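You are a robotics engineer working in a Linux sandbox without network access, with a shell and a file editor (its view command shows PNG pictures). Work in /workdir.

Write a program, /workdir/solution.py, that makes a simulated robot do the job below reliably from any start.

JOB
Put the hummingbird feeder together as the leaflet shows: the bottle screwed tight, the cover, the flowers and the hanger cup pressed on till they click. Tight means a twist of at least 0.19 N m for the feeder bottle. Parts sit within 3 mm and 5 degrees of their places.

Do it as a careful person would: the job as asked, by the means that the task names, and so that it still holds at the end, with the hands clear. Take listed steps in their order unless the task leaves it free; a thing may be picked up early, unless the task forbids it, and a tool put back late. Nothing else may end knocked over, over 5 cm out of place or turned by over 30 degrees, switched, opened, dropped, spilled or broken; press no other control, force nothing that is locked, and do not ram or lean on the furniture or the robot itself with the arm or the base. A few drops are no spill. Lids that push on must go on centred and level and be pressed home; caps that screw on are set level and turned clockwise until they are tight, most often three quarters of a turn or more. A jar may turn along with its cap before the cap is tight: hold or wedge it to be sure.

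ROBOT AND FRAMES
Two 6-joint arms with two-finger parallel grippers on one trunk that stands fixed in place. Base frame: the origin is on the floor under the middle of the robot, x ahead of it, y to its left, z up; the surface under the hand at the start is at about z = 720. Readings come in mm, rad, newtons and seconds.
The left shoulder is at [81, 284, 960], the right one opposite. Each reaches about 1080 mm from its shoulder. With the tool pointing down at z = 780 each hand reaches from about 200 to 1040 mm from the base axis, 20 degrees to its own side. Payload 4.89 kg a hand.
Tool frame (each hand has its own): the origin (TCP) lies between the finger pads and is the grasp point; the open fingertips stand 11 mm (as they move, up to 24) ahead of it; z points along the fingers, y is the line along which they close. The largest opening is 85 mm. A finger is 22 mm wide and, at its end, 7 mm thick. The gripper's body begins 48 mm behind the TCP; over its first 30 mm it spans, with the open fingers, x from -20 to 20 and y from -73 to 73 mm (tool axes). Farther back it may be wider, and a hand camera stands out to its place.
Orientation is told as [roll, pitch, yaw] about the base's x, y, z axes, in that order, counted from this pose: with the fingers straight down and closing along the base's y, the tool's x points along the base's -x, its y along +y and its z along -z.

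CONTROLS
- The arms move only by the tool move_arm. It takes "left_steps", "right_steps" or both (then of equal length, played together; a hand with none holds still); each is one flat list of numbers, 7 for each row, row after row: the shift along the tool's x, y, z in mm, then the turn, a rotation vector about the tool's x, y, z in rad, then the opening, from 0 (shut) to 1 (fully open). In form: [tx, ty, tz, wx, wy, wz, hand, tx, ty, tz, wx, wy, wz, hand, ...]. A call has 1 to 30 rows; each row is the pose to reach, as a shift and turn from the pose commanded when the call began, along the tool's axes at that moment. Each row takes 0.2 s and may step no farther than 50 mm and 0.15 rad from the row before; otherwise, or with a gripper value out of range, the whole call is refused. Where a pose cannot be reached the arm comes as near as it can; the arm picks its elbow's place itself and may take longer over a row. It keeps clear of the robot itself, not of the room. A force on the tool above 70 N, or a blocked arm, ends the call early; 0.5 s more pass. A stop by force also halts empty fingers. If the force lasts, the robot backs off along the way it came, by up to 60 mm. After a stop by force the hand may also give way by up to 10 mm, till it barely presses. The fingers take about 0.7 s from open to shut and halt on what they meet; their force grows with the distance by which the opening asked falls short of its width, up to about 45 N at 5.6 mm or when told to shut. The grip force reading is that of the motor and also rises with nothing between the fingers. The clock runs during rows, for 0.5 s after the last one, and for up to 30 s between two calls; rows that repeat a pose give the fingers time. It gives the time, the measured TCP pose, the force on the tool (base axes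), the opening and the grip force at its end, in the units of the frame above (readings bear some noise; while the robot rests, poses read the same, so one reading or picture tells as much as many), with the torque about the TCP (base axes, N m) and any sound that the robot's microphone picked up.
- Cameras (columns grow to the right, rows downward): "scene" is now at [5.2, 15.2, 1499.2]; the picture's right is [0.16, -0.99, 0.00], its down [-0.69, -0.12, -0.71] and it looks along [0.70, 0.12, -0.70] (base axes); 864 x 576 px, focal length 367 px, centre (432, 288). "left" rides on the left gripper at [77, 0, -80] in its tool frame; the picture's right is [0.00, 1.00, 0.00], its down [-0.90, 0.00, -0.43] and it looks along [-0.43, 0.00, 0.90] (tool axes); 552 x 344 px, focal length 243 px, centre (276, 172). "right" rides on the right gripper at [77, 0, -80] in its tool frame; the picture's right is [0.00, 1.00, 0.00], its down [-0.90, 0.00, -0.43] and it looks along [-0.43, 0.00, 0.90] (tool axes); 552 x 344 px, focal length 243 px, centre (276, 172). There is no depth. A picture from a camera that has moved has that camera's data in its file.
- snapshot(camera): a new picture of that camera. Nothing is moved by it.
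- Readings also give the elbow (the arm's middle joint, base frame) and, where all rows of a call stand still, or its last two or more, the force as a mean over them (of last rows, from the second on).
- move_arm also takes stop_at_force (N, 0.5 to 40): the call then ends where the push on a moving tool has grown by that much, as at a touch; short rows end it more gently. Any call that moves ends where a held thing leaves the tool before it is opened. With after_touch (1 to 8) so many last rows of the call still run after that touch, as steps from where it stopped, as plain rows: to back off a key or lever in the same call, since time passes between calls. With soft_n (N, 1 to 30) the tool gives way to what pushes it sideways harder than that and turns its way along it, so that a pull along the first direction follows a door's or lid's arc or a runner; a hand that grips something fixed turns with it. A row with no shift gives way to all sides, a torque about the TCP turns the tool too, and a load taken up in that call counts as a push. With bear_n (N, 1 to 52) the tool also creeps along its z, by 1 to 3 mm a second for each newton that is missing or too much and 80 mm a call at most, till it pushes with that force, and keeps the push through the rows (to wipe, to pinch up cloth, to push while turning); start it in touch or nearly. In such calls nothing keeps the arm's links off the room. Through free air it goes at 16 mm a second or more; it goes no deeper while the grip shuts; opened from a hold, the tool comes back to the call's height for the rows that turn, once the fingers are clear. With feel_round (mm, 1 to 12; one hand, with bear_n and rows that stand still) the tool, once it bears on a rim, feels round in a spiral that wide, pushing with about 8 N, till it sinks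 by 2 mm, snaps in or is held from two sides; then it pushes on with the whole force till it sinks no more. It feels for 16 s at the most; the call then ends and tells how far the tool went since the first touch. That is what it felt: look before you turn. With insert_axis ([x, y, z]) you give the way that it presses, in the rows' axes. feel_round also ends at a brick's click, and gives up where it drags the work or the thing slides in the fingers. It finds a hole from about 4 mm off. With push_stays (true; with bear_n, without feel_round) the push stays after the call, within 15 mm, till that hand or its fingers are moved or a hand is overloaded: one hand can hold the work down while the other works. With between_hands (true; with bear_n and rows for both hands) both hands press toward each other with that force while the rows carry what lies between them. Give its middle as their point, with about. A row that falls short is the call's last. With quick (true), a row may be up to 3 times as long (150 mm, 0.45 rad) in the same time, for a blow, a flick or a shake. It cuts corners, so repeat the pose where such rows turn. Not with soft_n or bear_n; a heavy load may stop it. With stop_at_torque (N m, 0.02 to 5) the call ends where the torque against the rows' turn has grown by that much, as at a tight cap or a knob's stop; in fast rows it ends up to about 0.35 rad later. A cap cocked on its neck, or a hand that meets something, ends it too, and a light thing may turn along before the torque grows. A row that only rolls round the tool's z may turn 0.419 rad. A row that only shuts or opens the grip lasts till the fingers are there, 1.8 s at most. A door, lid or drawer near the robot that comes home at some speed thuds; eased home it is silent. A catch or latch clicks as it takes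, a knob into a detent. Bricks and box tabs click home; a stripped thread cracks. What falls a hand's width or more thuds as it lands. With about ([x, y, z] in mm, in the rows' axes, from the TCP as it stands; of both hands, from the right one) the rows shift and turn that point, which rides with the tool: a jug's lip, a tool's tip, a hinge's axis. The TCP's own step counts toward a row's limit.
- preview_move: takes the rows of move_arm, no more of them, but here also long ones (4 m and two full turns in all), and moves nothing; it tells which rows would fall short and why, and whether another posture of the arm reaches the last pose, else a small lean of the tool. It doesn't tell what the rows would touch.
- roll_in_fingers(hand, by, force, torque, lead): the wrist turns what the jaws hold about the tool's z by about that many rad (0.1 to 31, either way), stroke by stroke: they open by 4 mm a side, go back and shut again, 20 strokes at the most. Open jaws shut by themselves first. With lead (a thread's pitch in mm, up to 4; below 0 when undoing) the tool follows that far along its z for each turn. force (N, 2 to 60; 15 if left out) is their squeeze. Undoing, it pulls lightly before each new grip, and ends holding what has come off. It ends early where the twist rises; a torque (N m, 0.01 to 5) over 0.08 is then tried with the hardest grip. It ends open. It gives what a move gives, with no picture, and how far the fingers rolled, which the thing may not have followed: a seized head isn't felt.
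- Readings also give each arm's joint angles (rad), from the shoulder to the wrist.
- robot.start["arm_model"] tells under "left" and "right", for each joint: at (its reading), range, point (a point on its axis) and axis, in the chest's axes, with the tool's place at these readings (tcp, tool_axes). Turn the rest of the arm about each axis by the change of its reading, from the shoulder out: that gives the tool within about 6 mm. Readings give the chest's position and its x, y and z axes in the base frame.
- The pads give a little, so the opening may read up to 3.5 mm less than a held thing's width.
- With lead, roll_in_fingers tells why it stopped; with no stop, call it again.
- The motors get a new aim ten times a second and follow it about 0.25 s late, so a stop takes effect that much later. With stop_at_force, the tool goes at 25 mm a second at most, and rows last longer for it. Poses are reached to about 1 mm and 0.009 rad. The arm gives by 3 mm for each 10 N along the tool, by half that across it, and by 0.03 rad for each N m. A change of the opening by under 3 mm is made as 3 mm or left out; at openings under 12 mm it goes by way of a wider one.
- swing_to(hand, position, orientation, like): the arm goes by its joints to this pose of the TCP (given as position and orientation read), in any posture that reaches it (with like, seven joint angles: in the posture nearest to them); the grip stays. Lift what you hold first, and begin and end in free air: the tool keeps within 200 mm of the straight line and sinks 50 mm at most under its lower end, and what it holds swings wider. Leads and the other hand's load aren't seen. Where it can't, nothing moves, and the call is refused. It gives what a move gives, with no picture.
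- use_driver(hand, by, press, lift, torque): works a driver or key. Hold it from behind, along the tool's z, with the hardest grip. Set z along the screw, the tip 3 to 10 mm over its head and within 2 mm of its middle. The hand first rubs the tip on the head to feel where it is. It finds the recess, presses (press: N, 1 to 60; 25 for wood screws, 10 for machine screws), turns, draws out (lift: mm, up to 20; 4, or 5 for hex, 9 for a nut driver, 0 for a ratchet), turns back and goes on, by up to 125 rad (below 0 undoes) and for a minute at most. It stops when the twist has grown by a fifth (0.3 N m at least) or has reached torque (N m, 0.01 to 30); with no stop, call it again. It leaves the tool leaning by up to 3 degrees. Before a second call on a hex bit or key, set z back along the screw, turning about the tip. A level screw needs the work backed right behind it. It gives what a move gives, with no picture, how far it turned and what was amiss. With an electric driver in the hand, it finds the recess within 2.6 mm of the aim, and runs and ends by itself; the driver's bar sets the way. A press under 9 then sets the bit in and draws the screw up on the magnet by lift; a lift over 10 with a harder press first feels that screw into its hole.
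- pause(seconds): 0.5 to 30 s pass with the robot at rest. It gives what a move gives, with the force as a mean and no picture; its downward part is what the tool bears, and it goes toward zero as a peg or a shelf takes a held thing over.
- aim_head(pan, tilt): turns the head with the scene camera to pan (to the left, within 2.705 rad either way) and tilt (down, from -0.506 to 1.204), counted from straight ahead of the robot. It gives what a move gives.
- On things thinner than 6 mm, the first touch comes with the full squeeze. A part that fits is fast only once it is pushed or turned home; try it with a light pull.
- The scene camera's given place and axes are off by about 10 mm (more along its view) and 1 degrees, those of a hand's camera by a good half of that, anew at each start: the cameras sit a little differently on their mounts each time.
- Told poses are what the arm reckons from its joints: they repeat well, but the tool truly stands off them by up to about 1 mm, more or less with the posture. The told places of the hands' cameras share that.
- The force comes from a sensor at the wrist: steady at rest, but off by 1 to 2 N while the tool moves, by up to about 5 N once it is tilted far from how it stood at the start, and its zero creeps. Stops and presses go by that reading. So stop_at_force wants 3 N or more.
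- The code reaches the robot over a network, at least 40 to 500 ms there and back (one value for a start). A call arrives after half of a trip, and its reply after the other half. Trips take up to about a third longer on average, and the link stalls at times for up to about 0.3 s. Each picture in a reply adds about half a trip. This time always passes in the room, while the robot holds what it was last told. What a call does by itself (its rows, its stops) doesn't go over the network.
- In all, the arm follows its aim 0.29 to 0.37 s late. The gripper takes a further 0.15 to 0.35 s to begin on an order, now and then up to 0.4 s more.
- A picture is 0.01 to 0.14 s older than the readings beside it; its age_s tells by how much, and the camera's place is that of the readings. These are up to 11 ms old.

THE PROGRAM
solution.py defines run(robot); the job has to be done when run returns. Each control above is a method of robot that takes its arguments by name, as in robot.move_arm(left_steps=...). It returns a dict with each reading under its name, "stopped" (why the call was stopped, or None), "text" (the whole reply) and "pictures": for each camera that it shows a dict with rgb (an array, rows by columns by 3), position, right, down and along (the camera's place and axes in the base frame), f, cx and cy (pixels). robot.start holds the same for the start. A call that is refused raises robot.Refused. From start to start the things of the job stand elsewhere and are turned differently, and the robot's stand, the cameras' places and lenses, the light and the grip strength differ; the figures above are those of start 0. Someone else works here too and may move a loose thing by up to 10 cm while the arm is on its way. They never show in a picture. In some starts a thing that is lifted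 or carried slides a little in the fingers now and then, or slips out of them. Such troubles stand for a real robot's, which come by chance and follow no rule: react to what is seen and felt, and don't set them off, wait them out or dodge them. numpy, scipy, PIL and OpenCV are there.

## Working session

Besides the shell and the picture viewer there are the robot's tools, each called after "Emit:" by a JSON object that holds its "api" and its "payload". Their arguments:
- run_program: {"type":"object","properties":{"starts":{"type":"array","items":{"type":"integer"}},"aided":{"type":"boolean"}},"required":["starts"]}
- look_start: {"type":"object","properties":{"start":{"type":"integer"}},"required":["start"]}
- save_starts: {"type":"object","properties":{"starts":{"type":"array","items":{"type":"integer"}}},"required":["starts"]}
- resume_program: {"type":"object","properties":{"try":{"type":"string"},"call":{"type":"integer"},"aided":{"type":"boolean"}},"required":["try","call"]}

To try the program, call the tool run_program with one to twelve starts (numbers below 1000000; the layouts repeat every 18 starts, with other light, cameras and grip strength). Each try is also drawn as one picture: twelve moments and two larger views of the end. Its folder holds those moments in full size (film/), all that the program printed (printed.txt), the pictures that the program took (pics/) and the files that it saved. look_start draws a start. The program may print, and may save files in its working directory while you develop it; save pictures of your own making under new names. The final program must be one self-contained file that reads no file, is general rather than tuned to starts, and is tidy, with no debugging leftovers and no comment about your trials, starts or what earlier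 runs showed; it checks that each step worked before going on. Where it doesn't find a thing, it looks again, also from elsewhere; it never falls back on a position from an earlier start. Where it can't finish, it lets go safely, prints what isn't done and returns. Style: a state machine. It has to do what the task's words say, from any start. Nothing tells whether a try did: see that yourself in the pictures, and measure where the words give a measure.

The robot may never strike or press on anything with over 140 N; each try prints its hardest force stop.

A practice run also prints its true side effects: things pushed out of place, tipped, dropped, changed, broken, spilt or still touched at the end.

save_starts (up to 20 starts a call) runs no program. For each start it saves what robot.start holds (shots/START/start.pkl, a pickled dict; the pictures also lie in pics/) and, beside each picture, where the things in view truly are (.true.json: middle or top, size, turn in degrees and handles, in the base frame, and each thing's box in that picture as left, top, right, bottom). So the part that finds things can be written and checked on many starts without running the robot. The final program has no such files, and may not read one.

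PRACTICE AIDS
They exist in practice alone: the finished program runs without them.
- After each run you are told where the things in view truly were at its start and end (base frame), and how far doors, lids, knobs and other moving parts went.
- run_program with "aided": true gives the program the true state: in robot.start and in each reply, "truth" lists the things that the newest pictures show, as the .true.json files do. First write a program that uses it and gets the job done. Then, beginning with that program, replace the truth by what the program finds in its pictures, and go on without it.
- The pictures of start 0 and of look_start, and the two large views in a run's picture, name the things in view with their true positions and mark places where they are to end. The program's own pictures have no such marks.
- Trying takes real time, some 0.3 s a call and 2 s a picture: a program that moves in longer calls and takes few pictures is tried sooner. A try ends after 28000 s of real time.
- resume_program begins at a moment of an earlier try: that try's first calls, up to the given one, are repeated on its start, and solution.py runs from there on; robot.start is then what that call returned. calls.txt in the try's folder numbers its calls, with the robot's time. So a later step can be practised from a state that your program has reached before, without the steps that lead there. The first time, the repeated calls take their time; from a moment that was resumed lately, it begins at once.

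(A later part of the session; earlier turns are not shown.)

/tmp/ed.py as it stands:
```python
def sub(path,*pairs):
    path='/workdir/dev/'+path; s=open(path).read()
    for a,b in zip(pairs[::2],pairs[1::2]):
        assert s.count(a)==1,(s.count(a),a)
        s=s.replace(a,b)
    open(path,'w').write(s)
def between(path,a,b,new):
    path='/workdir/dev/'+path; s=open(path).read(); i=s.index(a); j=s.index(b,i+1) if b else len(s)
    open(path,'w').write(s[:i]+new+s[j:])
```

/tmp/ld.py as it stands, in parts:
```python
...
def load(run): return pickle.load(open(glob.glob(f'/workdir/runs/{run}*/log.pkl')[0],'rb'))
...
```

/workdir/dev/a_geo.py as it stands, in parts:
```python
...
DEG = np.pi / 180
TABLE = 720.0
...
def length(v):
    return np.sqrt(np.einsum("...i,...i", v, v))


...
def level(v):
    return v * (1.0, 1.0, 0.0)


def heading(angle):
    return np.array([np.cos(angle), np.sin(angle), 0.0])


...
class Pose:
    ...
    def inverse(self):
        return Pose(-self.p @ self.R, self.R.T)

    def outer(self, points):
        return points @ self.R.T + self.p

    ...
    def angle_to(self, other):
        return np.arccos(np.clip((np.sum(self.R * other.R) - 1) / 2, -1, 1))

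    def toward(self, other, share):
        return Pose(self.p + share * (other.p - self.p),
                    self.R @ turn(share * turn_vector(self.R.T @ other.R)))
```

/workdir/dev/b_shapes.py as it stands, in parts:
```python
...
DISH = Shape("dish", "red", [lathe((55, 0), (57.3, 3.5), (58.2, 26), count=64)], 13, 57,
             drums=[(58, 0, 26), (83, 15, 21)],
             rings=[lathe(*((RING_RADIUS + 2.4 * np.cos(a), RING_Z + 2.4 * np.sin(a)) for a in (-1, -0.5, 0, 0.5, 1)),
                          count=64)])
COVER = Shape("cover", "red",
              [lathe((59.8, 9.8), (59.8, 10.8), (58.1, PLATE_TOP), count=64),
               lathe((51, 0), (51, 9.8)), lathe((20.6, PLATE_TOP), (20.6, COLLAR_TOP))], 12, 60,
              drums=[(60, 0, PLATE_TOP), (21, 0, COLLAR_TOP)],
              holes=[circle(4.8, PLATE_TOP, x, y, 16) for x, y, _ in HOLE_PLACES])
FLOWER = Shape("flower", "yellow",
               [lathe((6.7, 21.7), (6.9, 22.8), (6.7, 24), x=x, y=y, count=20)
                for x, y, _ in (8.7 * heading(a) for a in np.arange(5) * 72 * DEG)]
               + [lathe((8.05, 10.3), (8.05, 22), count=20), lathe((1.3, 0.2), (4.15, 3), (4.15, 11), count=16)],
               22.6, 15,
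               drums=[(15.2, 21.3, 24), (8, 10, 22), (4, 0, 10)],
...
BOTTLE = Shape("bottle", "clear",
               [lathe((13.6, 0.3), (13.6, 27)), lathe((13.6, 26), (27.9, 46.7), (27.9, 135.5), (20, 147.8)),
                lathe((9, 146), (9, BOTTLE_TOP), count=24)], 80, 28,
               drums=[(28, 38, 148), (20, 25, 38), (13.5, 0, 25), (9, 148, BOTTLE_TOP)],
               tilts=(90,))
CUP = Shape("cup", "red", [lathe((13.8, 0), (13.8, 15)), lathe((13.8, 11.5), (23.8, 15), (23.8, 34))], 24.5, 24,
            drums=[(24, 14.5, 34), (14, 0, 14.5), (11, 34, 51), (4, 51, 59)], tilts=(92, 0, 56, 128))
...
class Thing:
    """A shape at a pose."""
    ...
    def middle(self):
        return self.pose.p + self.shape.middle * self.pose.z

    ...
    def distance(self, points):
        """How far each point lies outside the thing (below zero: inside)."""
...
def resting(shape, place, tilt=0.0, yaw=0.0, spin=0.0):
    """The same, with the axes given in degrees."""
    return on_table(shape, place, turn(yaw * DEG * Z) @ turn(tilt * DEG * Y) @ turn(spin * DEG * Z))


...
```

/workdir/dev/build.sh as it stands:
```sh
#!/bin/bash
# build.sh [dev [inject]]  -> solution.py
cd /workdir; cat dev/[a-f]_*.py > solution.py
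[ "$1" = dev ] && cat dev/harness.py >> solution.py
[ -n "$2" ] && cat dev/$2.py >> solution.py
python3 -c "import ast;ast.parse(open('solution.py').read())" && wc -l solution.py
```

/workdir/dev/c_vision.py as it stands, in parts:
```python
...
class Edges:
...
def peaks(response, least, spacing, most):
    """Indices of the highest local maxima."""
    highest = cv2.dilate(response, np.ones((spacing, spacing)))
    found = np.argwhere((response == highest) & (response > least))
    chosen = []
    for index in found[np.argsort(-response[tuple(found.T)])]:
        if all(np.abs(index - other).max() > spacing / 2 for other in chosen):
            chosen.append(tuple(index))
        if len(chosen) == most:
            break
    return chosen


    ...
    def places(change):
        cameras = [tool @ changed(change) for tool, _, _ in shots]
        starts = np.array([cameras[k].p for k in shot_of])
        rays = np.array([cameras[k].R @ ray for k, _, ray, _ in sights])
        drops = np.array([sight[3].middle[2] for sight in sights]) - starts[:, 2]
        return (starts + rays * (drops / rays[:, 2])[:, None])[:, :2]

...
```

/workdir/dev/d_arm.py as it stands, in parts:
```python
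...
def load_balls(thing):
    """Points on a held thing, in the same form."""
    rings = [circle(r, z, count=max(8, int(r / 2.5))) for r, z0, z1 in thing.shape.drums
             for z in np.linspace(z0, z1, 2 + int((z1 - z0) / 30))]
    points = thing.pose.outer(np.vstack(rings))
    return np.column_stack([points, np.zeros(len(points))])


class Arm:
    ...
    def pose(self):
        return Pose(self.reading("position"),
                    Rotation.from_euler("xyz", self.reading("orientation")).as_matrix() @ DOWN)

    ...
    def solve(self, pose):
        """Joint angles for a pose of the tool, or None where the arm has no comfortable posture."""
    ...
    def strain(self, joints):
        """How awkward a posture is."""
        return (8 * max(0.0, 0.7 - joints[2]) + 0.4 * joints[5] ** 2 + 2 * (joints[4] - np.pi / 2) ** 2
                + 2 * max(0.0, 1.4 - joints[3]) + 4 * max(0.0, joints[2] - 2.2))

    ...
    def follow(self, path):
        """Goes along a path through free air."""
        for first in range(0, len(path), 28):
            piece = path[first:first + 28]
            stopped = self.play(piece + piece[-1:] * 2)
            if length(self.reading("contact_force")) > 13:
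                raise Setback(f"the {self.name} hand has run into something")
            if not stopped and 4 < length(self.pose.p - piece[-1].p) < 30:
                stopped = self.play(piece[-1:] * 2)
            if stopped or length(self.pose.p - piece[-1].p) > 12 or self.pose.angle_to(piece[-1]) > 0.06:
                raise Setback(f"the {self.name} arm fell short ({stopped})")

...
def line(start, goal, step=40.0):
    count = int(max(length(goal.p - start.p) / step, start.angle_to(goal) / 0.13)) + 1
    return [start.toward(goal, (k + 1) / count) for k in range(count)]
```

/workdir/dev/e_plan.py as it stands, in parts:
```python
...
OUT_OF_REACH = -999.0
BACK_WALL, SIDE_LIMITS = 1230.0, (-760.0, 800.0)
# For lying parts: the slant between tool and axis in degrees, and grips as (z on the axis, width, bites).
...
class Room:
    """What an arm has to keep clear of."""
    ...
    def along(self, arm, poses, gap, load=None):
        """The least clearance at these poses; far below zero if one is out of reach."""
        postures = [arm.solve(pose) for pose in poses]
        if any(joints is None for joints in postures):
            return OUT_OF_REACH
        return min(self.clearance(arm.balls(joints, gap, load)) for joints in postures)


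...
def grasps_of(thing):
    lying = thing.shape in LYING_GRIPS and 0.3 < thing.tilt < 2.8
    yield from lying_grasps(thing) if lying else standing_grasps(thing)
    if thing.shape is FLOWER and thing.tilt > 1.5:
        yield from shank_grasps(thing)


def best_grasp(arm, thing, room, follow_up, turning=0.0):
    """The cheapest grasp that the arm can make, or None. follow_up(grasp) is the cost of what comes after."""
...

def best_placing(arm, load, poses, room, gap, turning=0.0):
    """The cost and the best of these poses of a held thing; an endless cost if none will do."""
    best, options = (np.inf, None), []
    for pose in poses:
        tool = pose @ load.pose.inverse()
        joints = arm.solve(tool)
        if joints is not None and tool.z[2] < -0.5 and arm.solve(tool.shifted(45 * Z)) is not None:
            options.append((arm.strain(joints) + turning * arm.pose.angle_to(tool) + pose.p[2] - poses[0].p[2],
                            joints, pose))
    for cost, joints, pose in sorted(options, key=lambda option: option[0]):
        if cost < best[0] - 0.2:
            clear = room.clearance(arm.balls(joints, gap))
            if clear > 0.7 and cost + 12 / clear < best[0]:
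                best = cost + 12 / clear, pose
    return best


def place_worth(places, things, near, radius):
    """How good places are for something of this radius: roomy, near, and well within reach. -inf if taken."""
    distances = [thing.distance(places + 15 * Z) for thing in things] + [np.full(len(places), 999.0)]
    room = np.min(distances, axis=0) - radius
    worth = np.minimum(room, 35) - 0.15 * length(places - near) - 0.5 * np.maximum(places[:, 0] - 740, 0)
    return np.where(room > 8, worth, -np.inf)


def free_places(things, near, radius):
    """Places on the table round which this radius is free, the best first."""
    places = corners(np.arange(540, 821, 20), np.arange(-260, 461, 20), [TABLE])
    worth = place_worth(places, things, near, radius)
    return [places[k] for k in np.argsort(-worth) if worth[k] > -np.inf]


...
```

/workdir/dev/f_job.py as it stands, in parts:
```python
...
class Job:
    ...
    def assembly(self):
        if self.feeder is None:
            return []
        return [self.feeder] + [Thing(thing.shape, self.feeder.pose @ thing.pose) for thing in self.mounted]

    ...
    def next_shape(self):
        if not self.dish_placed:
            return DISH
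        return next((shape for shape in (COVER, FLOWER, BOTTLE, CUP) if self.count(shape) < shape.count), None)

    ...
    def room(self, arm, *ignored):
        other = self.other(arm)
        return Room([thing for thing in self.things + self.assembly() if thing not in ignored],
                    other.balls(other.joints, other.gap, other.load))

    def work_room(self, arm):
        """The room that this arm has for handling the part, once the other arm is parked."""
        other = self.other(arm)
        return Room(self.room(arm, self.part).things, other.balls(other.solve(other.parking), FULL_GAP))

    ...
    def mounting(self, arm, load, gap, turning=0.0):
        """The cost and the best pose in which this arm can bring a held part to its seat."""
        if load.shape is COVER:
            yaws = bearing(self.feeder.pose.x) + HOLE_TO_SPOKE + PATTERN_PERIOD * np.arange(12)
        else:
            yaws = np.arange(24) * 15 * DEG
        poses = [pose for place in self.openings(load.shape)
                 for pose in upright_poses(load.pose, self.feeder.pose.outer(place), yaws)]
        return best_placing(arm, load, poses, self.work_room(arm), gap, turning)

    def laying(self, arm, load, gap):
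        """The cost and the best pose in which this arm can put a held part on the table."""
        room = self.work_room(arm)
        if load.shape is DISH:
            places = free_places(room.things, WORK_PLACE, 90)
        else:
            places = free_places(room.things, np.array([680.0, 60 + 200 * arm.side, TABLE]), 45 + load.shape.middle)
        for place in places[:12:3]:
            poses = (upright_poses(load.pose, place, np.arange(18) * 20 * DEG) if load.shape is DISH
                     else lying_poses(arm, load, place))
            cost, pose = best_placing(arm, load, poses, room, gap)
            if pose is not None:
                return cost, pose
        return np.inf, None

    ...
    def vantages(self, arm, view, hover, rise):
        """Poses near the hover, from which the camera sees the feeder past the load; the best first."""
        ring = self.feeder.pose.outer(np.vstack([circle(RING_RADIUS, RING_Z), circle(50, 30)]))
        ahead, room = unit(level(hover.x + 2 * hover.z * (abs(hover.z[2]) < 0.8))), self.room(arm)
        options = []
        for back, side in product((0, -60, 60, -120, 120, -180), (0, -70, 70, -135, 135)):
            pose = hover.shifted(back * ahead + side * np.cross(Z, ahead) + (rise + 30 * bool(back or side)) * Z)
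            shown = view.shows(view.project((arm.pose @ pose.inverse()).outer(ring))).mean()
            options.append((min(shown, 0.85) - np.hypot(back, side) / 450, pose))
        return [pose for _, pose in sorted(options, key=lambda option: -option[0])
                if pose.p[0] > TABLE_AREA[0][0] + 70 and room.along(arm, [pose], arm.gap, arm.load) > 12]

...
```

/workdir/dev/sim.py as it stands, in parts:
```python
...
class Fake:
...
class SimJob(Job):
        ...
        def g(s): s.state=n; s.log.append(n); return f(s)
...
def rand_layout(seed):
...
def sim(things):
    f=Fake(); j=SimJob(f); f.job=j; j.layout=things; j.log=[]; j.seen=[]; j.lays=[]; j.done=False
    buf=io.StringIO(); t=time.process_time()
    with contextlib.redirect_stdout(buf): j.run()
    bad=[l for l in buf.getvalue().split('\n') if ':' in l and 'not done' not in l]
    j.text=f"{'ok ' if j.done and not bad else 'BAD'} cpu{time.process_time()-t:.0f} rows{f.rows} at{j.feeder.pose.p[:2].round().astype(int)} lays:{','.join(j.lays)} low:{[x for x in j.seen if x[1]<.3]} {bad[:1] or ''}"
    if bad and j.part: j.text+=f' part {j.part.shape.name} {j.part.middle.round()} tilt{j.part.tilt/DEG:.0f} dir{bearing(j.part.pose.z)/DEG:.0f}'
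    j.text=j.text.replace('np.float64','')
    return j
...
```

View /workdir/runs/029_start2012/film/07_779s.png

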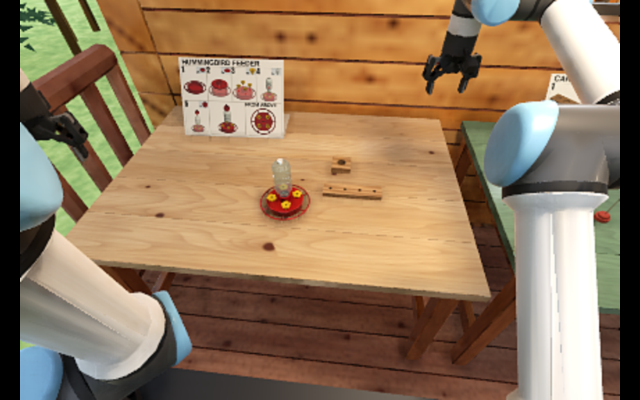

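```bash
cd /workdir && python3 - <<'E'
exec(open('/tmp/ed.py').read())
sub('sim.py',"            prev=q\n","""            if arm.load and length(q.p-prev.p)>1:
                m=(p0@q@arm.load.pose).outer(arm.load.shape.middle*Z); s.job.carried.append((arm.load.shape.name[:2],m[0],m[2]-TABLE,length(level((p0@q).p-(p0@prev).p)),length(q.p-prev.p)))
            prev=q
""",
"j.log=[];","j.log=[]; j.carried=[];",
"    if bad and j.part:","""    for nm in ('bo','cu'):
        c=np.array([r[1:] for r in j.carried if r[0]==nm])
        if len(c): j.text+=f' {nm}:x{c[:,0].min():.0f} h{c[:,1].max():.0f} L{c[:,3].sum():.0f} risk{(c[:,3]*np.exp(-(c[:,0]-440)/(.5*c[:,1]+1.5*c[:,2]))).sum():.0f}'
    if bad and j.part:""")
E
time python3 dev/sim.py "list(range(18))" | cut -c1-200
```

```text
0 ok  cpu6 rows948 at[580  20] lays:di low:[]  bo:x499 h186 L504 risk144 cu:x482 h267 L695 risk211
1 ok  cpu7 rows970 at[660 160] lays:di,cu low:[]  bo:x624 h186 L658 risk67 cu:x544 h267 L963 risk134
2 ok  cpu7 rows967 at[740 100] lays:di,bo low:[]  bo:x540 h186 L1361 risk205 cu:x624 h267 L625 risk84
3 ok  cpu6 rows853 at[540  40] lays:di low:[('cu', (0.24))]  bo:x519 h186 L593 risk161 cu:x482 h267 L592 risk188
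4 ok  cpu6 rows928 at[660  60] lays:di,bo low:[]  bo:x540 h186 L1105 risk141 cu:x556 h267 L537 risk120
5 ok  cpu6 rows916 at[560 -60] lays:di,cu low:[]  bo:x502 h186 L555 risk102 cu:x491 h267 L1001 risk223
6 ok  cpu8 rows1032 at[660  80] lays:di,bo,cu low:[]  bo:x509 h186 L1434 risk219 cu:x544 h267 L867 risk133
7 ok  cpu6 rows875 at[715 197] lays:fl low:[]  bo:x564 h186 L685 risk79 cu:x538 h267 L774 risk192
8 ok  cpu6 rows953 at[580  40] lays:di low:[]  bo:x544 h186 L587 risk129 cu:x476 h267 L857 risk250
9 ok  cpu6 rows972 at[540 200] lays:di,cu low:[('cu', (0.24))]  bo:x540 h186 L669 risk153 cu:x480 h267 L1037 risk200
10 ok  cpu6 rows904 at[680 120] lays:di low:[]  bo:x644 h186 L529 risk57 cu:x562 h267 L480 risk112
11 ok  cpu6 rows970 at[580 180] lays:di low:[('cu', (0.25))]  bo:x499 h186 L502 risk139 cu:x520 h267 L639 risk141
12 ok  cpu7 rows1003 at[620  80] lays:di,bo,cu low:[]  bo:x548 h186 L1076 risk128 cu:x516 h267 L998 risk161
13 ok  cpu10 rows1081 at[600 120] lays:di,fl,cu low:[]  bo:x600 h186 L621 risk99 cu:x484 h267 L949 risk186
14 ok  cpu7 rows1036 at[580 120] lays:di,bo,cu low:[('cu', (0.24))]  bo:x520 h186 L891 risk94 cu:x520 h267 L917 risk138
15 ok  cpu7 rows957 at[660 140] lays:di,bo low:[]  bo:x540 h186 L1025 risk142 cu:x536 h267 L470 risk136
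16 ok  cpu7 rows975 at[704 251] lays:bo,cu low:[]  bo:x511 h186 L1455 risk202 cu:x537 h266 L912 risk179
17 ok  cpu7 rows877 at[580 200] lays:di,bo low:[('cu', (0.24))]  bo:x485 h186 L1262 risk218 cu:x520 h267 L658 risk160
real	1m2.862s
user	1m59.464s
sys	0m0.130s
```

```bash
cd /workdir && python3 - <<'E'
exec(open('/tmp/ed.py').read())
sub('d_arm.py',
'''        """Goes along a path through free air."""
''','''        """Goes along a path through free air, at half the pace with a load."""
        if self.load:
            path = [pose for a, b in zip([self.pose] + path, path) for pose in line(a, b, 22.5)]
''')
sub('e_plan.py',
'''BACK_WALL, SIDE_LIMITS''','''FRONT_MARGIN = 640.0            # nearer to the robot than this, what slips out may roll off the table
BACK_WALL, SIDE_LIMITS''',
'''def best_placing(arm, load, poses, room, gap, turning=0.0):
    """The cost and the best of these poses of a held thing; an endless cost if none will do."""
''','''def best_placing(arm, load, poses, room, gap, extra_cost=lambda tool: 0.0):
    """The cost and the best of these poses of a held thing; an endless cost if none will do."""
''',
'''            options.append((arm.strain(joints) + turning * arm.pose.angle_to(tool) + pose.p[2] - poses[0].p[2],
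                            joints, pose))
''','''            options.append((arm.strain(joints) + extra_cost(tool) + pose.p[2] - poses[0].p[2], joints, pose))
''',
'''    worth = np.minimum(room, 35) - 0.15 * length(places - near) - 0.5 * np.maximum(places[:, 0] - 740, 0)
''','''    worth = np.minimum(room, 35) - 0.15 * length(places - near) - 0.5 * np.maximum(places[:, 0] - 740, 0)
    worth -= 0.25 * np.maximum(FRONT_MARGIN - places[:, 0], 0)
''',
'''roomy, near, and well within reach. -inf if taken."""''','''roomy, near, in reach, off the edge. -inf if taken."""''')
sub('f_job.py',
'''        """The cost and the best pose in which this arm can bring a held part to its seat."""
''','''        """The cost and the best pose in which this arm can bring a held part to its seat.

        Parts that roll are brought from the side, so that the hand need not back off toward the table's edge.
        """
        def extra_cost(tool):
            return turning * arm.pose.angle_to(tool) + 5 * max(0.0, tool.z[0]) * (load.shape in (BOTTLE, CUP))

''',
'''self.work_room(arm), gap, turning)''','''self.work_room(arm), gap, extra_cost)''',
'''            options.append((min(shown, 0.85) - np.hypot(back, side) / 450, pose))
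''','''            off_course = np.hypot(back, side) + max(0.0, FRONT_MARGIN - pose.p[0]) * (arm.load.shape in (BOTTLE, CUP))
            options.append((min(shown, 0.85) - off_course / 450, pose))
''')
E
time python3 dev/sim.py "list(range(18))" | cut -c1-200
```

```text
0 ok  cpu6 rows1052 at[580  20] lays:di low:[]  bo:x580 h186 L472 risk53 cu:x580 h267 L573 risk92
1 ok  cpu7 rows1122 at[660 160] lays:di,cu low:[]  bo:x660 h186 L517 risk23 cu:x660 h267 L1170 risk121
2 ok  cpu7 rows1058 at[740 100] lays:di,bo low:[]  bo:x633 h186 L1454 risk48 cu:x740 h267 L518 risk40
3 ok  cpu6 rows953 at[540  40] lays:di low:[]  bo:x540 h186 L482 risk71 cu:x540 h267 L458 risk112
4 ok  cpu6 rows1000 at[660  60] lays:di,bo low:[]  bo:x540 h186 L1247 risk111 cu:x660 h267 L470 risk67
5 ok  cpu6 rows1023 at[580 -60] lays:di,cu low:[]  bo:x580 h186 L514 risk51 cu:x580 h267 L943 risk102
6 ok  cpu9 rows1121 at[660  80] lays:di,bo,cu low:[]  bo:x660 h186 L1230 risk47 cu:x660 h267 L770 risk65
7 ok  cpu6 rows969 at[715 197] lays:fl low:[]  bo:x715 h186 L559 risk15 cu:x656 h266 L868 risk122
8 ok  cpu6 rows1057 at[640 220] lays:di low:[]  bo:x640 h186 L503 risk30 cu:x640 h267 L917 risk125
9 ok  cpu6 rows1093 at[660 260] lays:di,cu low:[]  bo:x660 h186 L645 risk29 cu:x660 h267 L999 risk121
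10 ok  cpu6 rows969 at[680 120] lays:di low:[]  bo:x680 h186 L587 risk28 cu:x595 h267 L453 risk63
11 ok  cpu6 rows1069 at[600 200] lays:di low:[]  bo:x600 h186 L658 risk59 cu:x600 h267 L575 risk88
12 ok  cpu7 rows1133 at[640 100] lays:di,bo,cu low:[]  bo:x588 h186 L1238 risk68 cu:x640 h267 L902 risk71
13 ok  cpu9 rows1232 at[620 140] lays:di,fl,cu low:[]  bo:x620 h186 L701 risk47 cu:x620 h267 L988 risk85
14 ok  cpu7 rows1168 at[640 160] lays:di,bo,cu low:[]  bo:x640 h186 L984 risk40 cu:x640 h267 L1128 risk138
15 ok  cpu7 rows1064 at[660 140] lays:di,bo low:[]  bo:x540 h186 L1159 risk92 cu:x536 h267 L454 risk79
16 ok  cpu7 rows1108 at[704 251] lays:bo,cu low:[]  bo:x511 h186 L1502 risk118 cu:x640 h267 L1101 risk122
17 ok  cpu7 rows998 at[ 620 -100] lays:di,bo low:[]  bo:x620 h186 L1130 risk54 cu:x620 h267 L843 risk107
real	1m3.171s
user	1m59.795s
sys	0m0.112s
```

```bash
cd /workdir && time python3 dev/sim.py "list(range(18,130))" > /tmp/sim7.txt; grep -c " ok " /tmp/sim7.txt; grep BAD /tmp/sim7.txt | cut -c1-260; grep -v "low:\[\]" /tmp/sim7.txt | cut -c1-100 | head -20
```

```text
108
66 BAD cpu3 rows608 at[640  60] lays:di,fl low:[] ['choose: no hand can take the flower'] part flower [1077.  -37.  734.] tilt63 dir70
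79 BAD cpu8 rows540 at[701  92] lays: low:[] ['choose: no hand can take the bottle'] part bottle [ 965. -306.  748.] tilt90 dir-27
104 BAD cpu3 rows563 at[540  20] lays:di low:[] ['choose: no hand can take the flower'] part flower [1031.  -41.  734.] tilt63 dir-126
114 BAD cpu3 rows468 at[700 120] lays:di low:[] ['choose: no hand can take the flower'] part flower [1113. -303.  734.] tilt63 dir-127
real	6m10.500s
user	12m10.872s
sys	0m0.195s
```

```bash
cd /workdir && git status 2>/dev/null | head -3; diff -rq dev versions/v6; cat > /tmp/why.py <<'E'
import sys
src=open('/workdir/dev/sim.py').read().split("if __name__")[0]; exec(src)
for n in eval(sys.argv[1]):
    j=sim(rand_layout(n)); print(n,j.text[:150])
    shape=j.next_shape()
    for part in [t for t in j.things if t.shape is shape]:
        j.part=part
        print('  part',part.middle.round(),round(part.tilt/DEG),'near',[(t.shape.name,round(float(t.distance(load_balls(part)[:,:3]).min()))) for t in j.things+j.assembly() if t is not part and t.distance(load_balls(part)[:,:3]).min()<60])
        for arm in j.arms:
            G=list(grasps_of(part)); R=[g for g in G if arm.solve(g.pose) is not None]; room=j.work_room(arm)
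            C=[g for g in R if room.along(arm,[g.pose],g.opening)>2.5]
            S=[g for g in C if room.along(arm,[g.pose.toward(g.standoff,k) for k in (.2,.5,1)],g.opening)>2.5]
            L=[g for g in S[:40] if j.laying(arm,Thing(part.shape,g.pose.inverse()@part.pose),g.width+8)[0]<np.inf]
            print('   ',arm.name,len(G),'reach',len(R),'clear',len(C),'standoff',len(S),'lay',len(L))
E
python3 /tmp/why.py "[66,79,104,114]"
```

```text
Only in dev: build.sh
Files dev/d_arm.py and versions/v6/d_arm.py differ
Files dev/e_plan.py and versions/v6/e_plan.py differ
Files dev/f_job.py and versions/v6/f_job.py differ
Files dev/sim.py and versions/v6/sim.py differ
66 BAD cpu3 rows608 at[640  60] lays:di,fl low:[] ['choose: no hand can take the flower'] part flower [1077.  -37.  734.] tilt63 dir70
  part [1077.  -37.  734.] 63 near []
    left 164 reach 0 clear 0 standoff 0 lay 0
    right 164 reach 0 clear 0 standoff 0 lay 0
79 BAD cpu8 rows540 at[701  92] lays: low:[] ['choose: no hand can take the bottle'] part bottle [ 965. -306.  748.] tilt90 dir-27
  part [ 965. -306.  748.] 90 near []
    left 1540 reach 0 clear 0 standoff 0 lay 0
    right 1540 reach 512 clear 267 standoff 255 lay 0
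104 BAD cpu4 rows563 at[540  20] lays:di low:[] ['choose: no hand can take the flower'] part flower [1031.  -41.  734.] tilt63 dir-126
  part [1031.  -41.  734.] 63 near []
    left 164 reach 0 clear 0 standoff 0 lay 0
    right 164 reach 26 clear 0 standoff 0 lay 0
114 BAD cpu4 rows468 at[700 120] lays:di low:[] ['choose: no hand can take the flower'] part flower [1113. -303.  734.] tilt63 dir-127
  part [1113. -303.  734.] 63 near [('bottle', 41)]
    left 164 reach 0 clear 0 standoff 0 lay 0
    right 164 reach 4 clear 0 standoff 0 lay 0
```

```bash
cd /workdir && python3 - <<'E'
import json,glob,numpy as np
rows={}
for n in range(18):
    T=json.load(open(glob.glob(f'shots/{n}/pics/*scene*.true.json')[0]))
    if isinstance(T,dict): T=T.get('things',T)
    for t in T: rows.setdefault(t['name'],[]).append((*t['centre'][:2],t['tilt'],n))
for k,v in rows.items():
    v=np.array(v); d=np.minimum(np.hypot(v[:,0]-60,v[:,1]-420),np.hypot(v[:,0]-60,v[:,1]+420))
    i=np.argsort(-d)[:4]
    print(k,len(v),'x',v[:,0].min().round(),v[:,0].max().round(),'y',v[:,1].min().round(),v[:,1].max().round(),'far',[(int(d[j]),v[j].round().astype(int).tolist()) for j in i])
E
```

```text
feeder dish 18 x 615.0 927.0 y 20.0 312.0 far [(919, [927, 114, 0, 13]), (901, [881, 47, 0, 15]), (885, [911, 177, 0, 11]), (879, [889, 127, 0, 0])]
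feeder cover 18 x 582.0 956.0 y 233.0 580.0 far [(906, [956, 282, 0, 1]), (877, [937, 390, 0, 12]), (869, [911, 243, 0, 4]), (850, [910, 396, 0, 8])]
feeder flower 72 x 525.0 1030.0 y -332.0 402.0 far [(1012, [1030, -131, 0, 4]), (995, [981, 43, 0, 14]), (989, [962, 13, 0, 11]), (980, [1022, 233, 0, 8])]
feeder bottle 18 x 685.0 1054.0 y -338.0 400.0 far [(1035, [1054, -129, 90, 12]), (1020, [1017, 65, 90, 16]), (1015, [991, 15, 90, 17]), (975, [957, 37, 90, 1])]
hanger cup 17 x 541.0 908.0 y 158.0 607.0 far [(855, [908, 309, 92, 13]), (836, [891, 513, 92, 1]), (803, [863, 457, 92, 14]), (802, [855, 532, 92, 8])]
flower block 18 x 665.0 825.0 y -215.0 -15.0 far [(865, [825, -15, 0, 8]), (823, [825, -115, 0, 11]), (821, [775, -15, 0, 14]), (806, [825, -165, 0, 1])]
bottle block 8 x 810.0 960.0 y -170.0 30.0 far [(948, [960, -120, 0, 1]), (935, [910, 30, 0, 14]), (890, [860, 30, 0, 5]), (873, [860, -70, 0, 0])]
leaflet 1 x 1046.0 1046.0 y 349.0 349.0 far [(988, [1046, 349, 0, 10])]
```

```bash
cd /workdir && cat > /tmp/why2.py <<'E'
import sys
src=open('/workdir/dev/sim.py').read().split("if __name__")[0]; exec(src)
j=sim(rand_layout(79)); j.part=[t for t in j.things if t.shape is BOTTLE][0]; arm=j.arms[1]; room=j.work_room(arm)
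print([(t.shape.name,t.middle[:2].round()) for t in room.things])
P=free_places(room.things,np.array([680.0,60+200*arm.side,TABLE]),45+80); print(len(P),[p[:2].tolist() for p in P[:12]])
for r in (100,80,60):
    P=free_places(room.things,np.array([680.0,60+200*arm.side,TABLE]),r); print(r,len(P),[p[:2].tolist() for p in P[:12:3]])
E
python3 /tmp/why2.py; grep -n "def on_table" -A14 dev/b_shapes.py; grep -n "class Thing" -A32 dev/b_shapes.py
```

```text
[('leaflet', array([1177.,  349.])), ('flower block', array([ 671., -198.])), ('bottle block', array([ 806., -153.])), ('cup', array([729., 606.])), ('dish', array([701.,  92.])), ('cover', array([701.,  92.])), ('flower', array([742.,  91.])), ('flower', array([660.,  94.])), ('flower', array([699.,  51.])), ('flower', array([702., 133.]))]
130 [[680.0, 340.0], [700.0, 340.0], [660.0, 340.0], [720.0, 340.0], [640.0, 340.0], [740.0, 340.0], [680.0, 360.0], [700.0, 360.0], [660.0, 360.0], [720.0, 360.0], [640.0, 360.0], [740.0, 360.0]]
100 160 [[540.0, -40.0], [700.0, 320.0], [640.0, 320.0], [680.0, 340.0]]
80 194 [[540.0, -40.0], [560.0, -40.0], [540.0, -120.0], [540.0, -180.0]]
60 240 [[560.0, -60.0], [560.0, -20.0], [540.0, -160.0], [560.0, -140.0]]
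115:def on_table(shape, place, R):
116-    """The pose of a thing with these axes that touches the table, its middle over this place."""
117-    lowest = min([(solid @ R[2]).min() for solid in shape.solids]
118-                 + [z * R[2, 2] - r * np.hypot(*R[2, :2]) for r, *ends in shape.drums for z in ends])
119-    return Pose(level(place - shape.middle * R[:, 2]) + (TABLE - lowest) * Z, R)
120-
121-
122-def resting(shape, place, tilt=0.0, yaw=0.0, spin=0.0):
123-    """The same, with the axes given in degrees."""
124-    return on_table(shape, place, turn(yaw * DEG * Z) @ turn(tilt * DEG * Y) @ turn(spin * DEG * Z))
125-
126-
127-def fingertip(gap):
128-    """How far the fingertips stand ahead of the TCP."""
129-    return 24.1 - 13.6 * (max(gap - 8.0, 0.0) / 77) ** 2.15
80:class Thing:
81-    """A shape at a pose."""
82-    shape: Shape
83-    pose: Pose
84-    score: float = 0.0
85-    propped: bool = False       # it rests on something other than the bare table
86-
87-    @property
88-    def middle(self):
89-        return self.pose.p + self.shape.middle * self.pose.z
90-
91-    @property
92-    def tilt(self):
93-        return angle_between(self.pose.z, Z)
94-
95-    def distance(self, points):
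96-        """How far each point lies outside the thing (below zero: inside)."""
97-        own = self.pose.inner(points)
98-        radial = np.hypot(own[:, 0], own[:, 1])
99-        excess = [np.stack([radial - r, np.abs(own[:, 2] - (z0 + z1) / 2) - (z1 - z0) / 2], axis=1)
100-                  for r, z0, z1 in self.shape.drums]
101-        excess += [np.abs(pose.inner(own)) - half for pose, half in self.shape.boxes]
102-        return np.min([length(np.maximum(e, 0)) + np.minimum(e.max(axis=1), 0) for e in excess], axis=0)
103-
104-
105-def feeder_shape(mounted):
106-    """The dish with the cover and the flowers that are on it."""
107-    if not mounted:
108-        return DISH
109-    flowers = [thing.pose for thing in mounted if thing.shape is FLOWER]
110-    return replace(DISH, solids=DISH.solids + [solid + COVER_SEAT * Z for solid in COVER.solids[::2]],
111-                   holes=[rim + COVER_SEAT * Z for rim, place in zip(COVER.holes, HOLE_PLACES)
112-                          if all(length(level(flower.p) - place) > 10 for flower in flowers)], flowers=flowers)
```

```bash
cd /workdir && python3 - <<'E'
exec(open('/tmp/ed.py').read())
sub('e_plan.py',
'''    """Places on the table round which this radius is free, the best first."""
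''','''    """A few places on the table round which this radius is free, well apart and the best first."""
''',
'''    return [places[k] for k in np.argsort(-worth) if worth[k] > -np.inf]
''','''    chosen = []
    while len(chosen) < 3 and worth.max() > -np.inf:
        chosen.append(places[np.argmax(worth)])
        worth[length(places - chosen[-1]) < 70] = -np.inf
    return chosen
''')
sub('f_job.py',
'''            places = free_places(room.things, np.array([680.0, 60 + 200 * arm.side, TABLE]), 45 + load.shape.middle)
        for place in places[:12:3]:
''','''            near = np.array([680.0, 60 + 200 * arm.side, TABLE])
            places = [place for spare in (45, 12) for place in free_places(room.things, near, load.shape.middle + spare)]
        for place in places:
''')
E
grep -n "middle" dev/b_shapes.py | head; awk 'length>120{print FILENAME": "FNR}' dev/[a-f]_*.py; python3 dev/sim.py "[79,2,4,6,12,15,16,17]" | cut -c1-200
```

```text
23:    middle: float                               # z of the point that it is located by
88:    def middle(self):
89:        return self.pose.p + self.shape.middle * self.pose.z
116:    """The pose of a thing with these axes that touches the table, its middle over this place."""
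119:    return Pose(level(place - shape.middle * R[:, 2]) + (TABLE - lowest) * Z, R)
dev/f_job.py: 143
79 ok  cpu7 rows1067 at[701  92] lays:bo,cu low:[]  bo:x540 h186 L1278 risk84 cu:x665 h267 L923 risk55
2 ok  cpu8 rows1058 at[740 100] lays:di,bo low:[]  bo:x633 h186 L1454 risk48 cu:x740 h267 L518 risk40
4 ok  cpu6 rows1000 at[660  60] lays:di,bo low:[]  bo:x540 h186 L1247 risk111 cu:x660 h267 L470 risk67
6 ok  cpu8 rows1121 at[660  80] lays:di,bo,cu low:[]  bo:x660 h186 L1230 risk47 cu:x660 h267 L770 risk65
12 ok  cpu7 rows1133 at[640 100] lays:di,bo,cu low:[]  bo:x588 h186 L1238 risk68 cu:x640 h267 L902 risk71
15 ok  cpu7 rows1064 at[660 140] lays:di,bo low:[]  bo:x540 h186 L1159 risk92 cu:x536 h267 L454 risk79
16 ok  cpu7 rows1108 at[704 251] lays:bo,cu low:[]  bo:x511 h186 L1502 risk118 cu:x640 h267 L1101 risk122
17 ok  cpu7 rows998 at[ 620 -100] lays:di,bo low:[]  bo:x620 h186 L1130 risk54 cu:x620 h267 L843 risk107
```

```bash
cd /workdir && python3 - <<'E'
exec(open('/tmp/ed.py').read())
sub('f_job.py',
'''            near = np.array([680.0, 60 + 200 * arm.side, TABLE])
            places = [place for spare in (45, 12) for place in free_places(room.things, near, load.shape.middle + spare)]
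''','''            near, radius = np.array([680.0, 60 + 200 * arm.side, TABLE]), load.shape.middle
            places = free_places(room.things, near, radius + 45) + free_places(room.things, near, radius + 12)
''')
E
cat > /tmp/env.py <<'E'
import sys
src=open('/workdir/dev/sim.py').read().split("if __name__")[0]; exec(src)
f=Fake(); j=SimJob(f); f.job=j; arm=j.arms[1]; room=Room([],np.zeros((0,4)))
for shape,tilt in ((FLOWER,62.5),(FLOWER,0),(FLOWER,180),(BOTTLE,90),(CUP,92),(CUP,0),(COVER,0),(DISH,0)):
    out=[]
    for yaw in (range(0,181,30) if 0<tilt<180 else [0]):
        best=0
        for d in range(900,1250,10):
            t=Thing(shape,resting(shape,arm.base*[1,1,0]+d*heading(.35),tilt,yaw+20,36 if shape is FLOWER and tilt==62.5 else 0))
            if best_grasp(arm,t,room,lambda g:0) is None: break
            best=d
        out.append(best)
    print(shape.name,tilt,out)
E
time python3 /tmp/env.py
```

```text
flower 62.5 [1040, 1050, 1080, 1060, 1000, 1030, 1060]
flower 0 [1060]
flower 180 [1070]
bottle 90 [1110, 1120, 1100, 1070, 1040, 1090, 1110]
cup 92 [1040, 1040, 1020, 990, 1010, 1050, 1060]
cup 0 [1060]
cover 0 [1050]
dish 0 [1050]
real	0m33.729s
user	0m33.683s
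sys	0m0.032s
```

```bash
cd /workdir && dev/build.sh dev && awk 'length>120{print FILENAME": "FNR}' dev/[a-f]_*.py
```

```text
2152 solution.py
```

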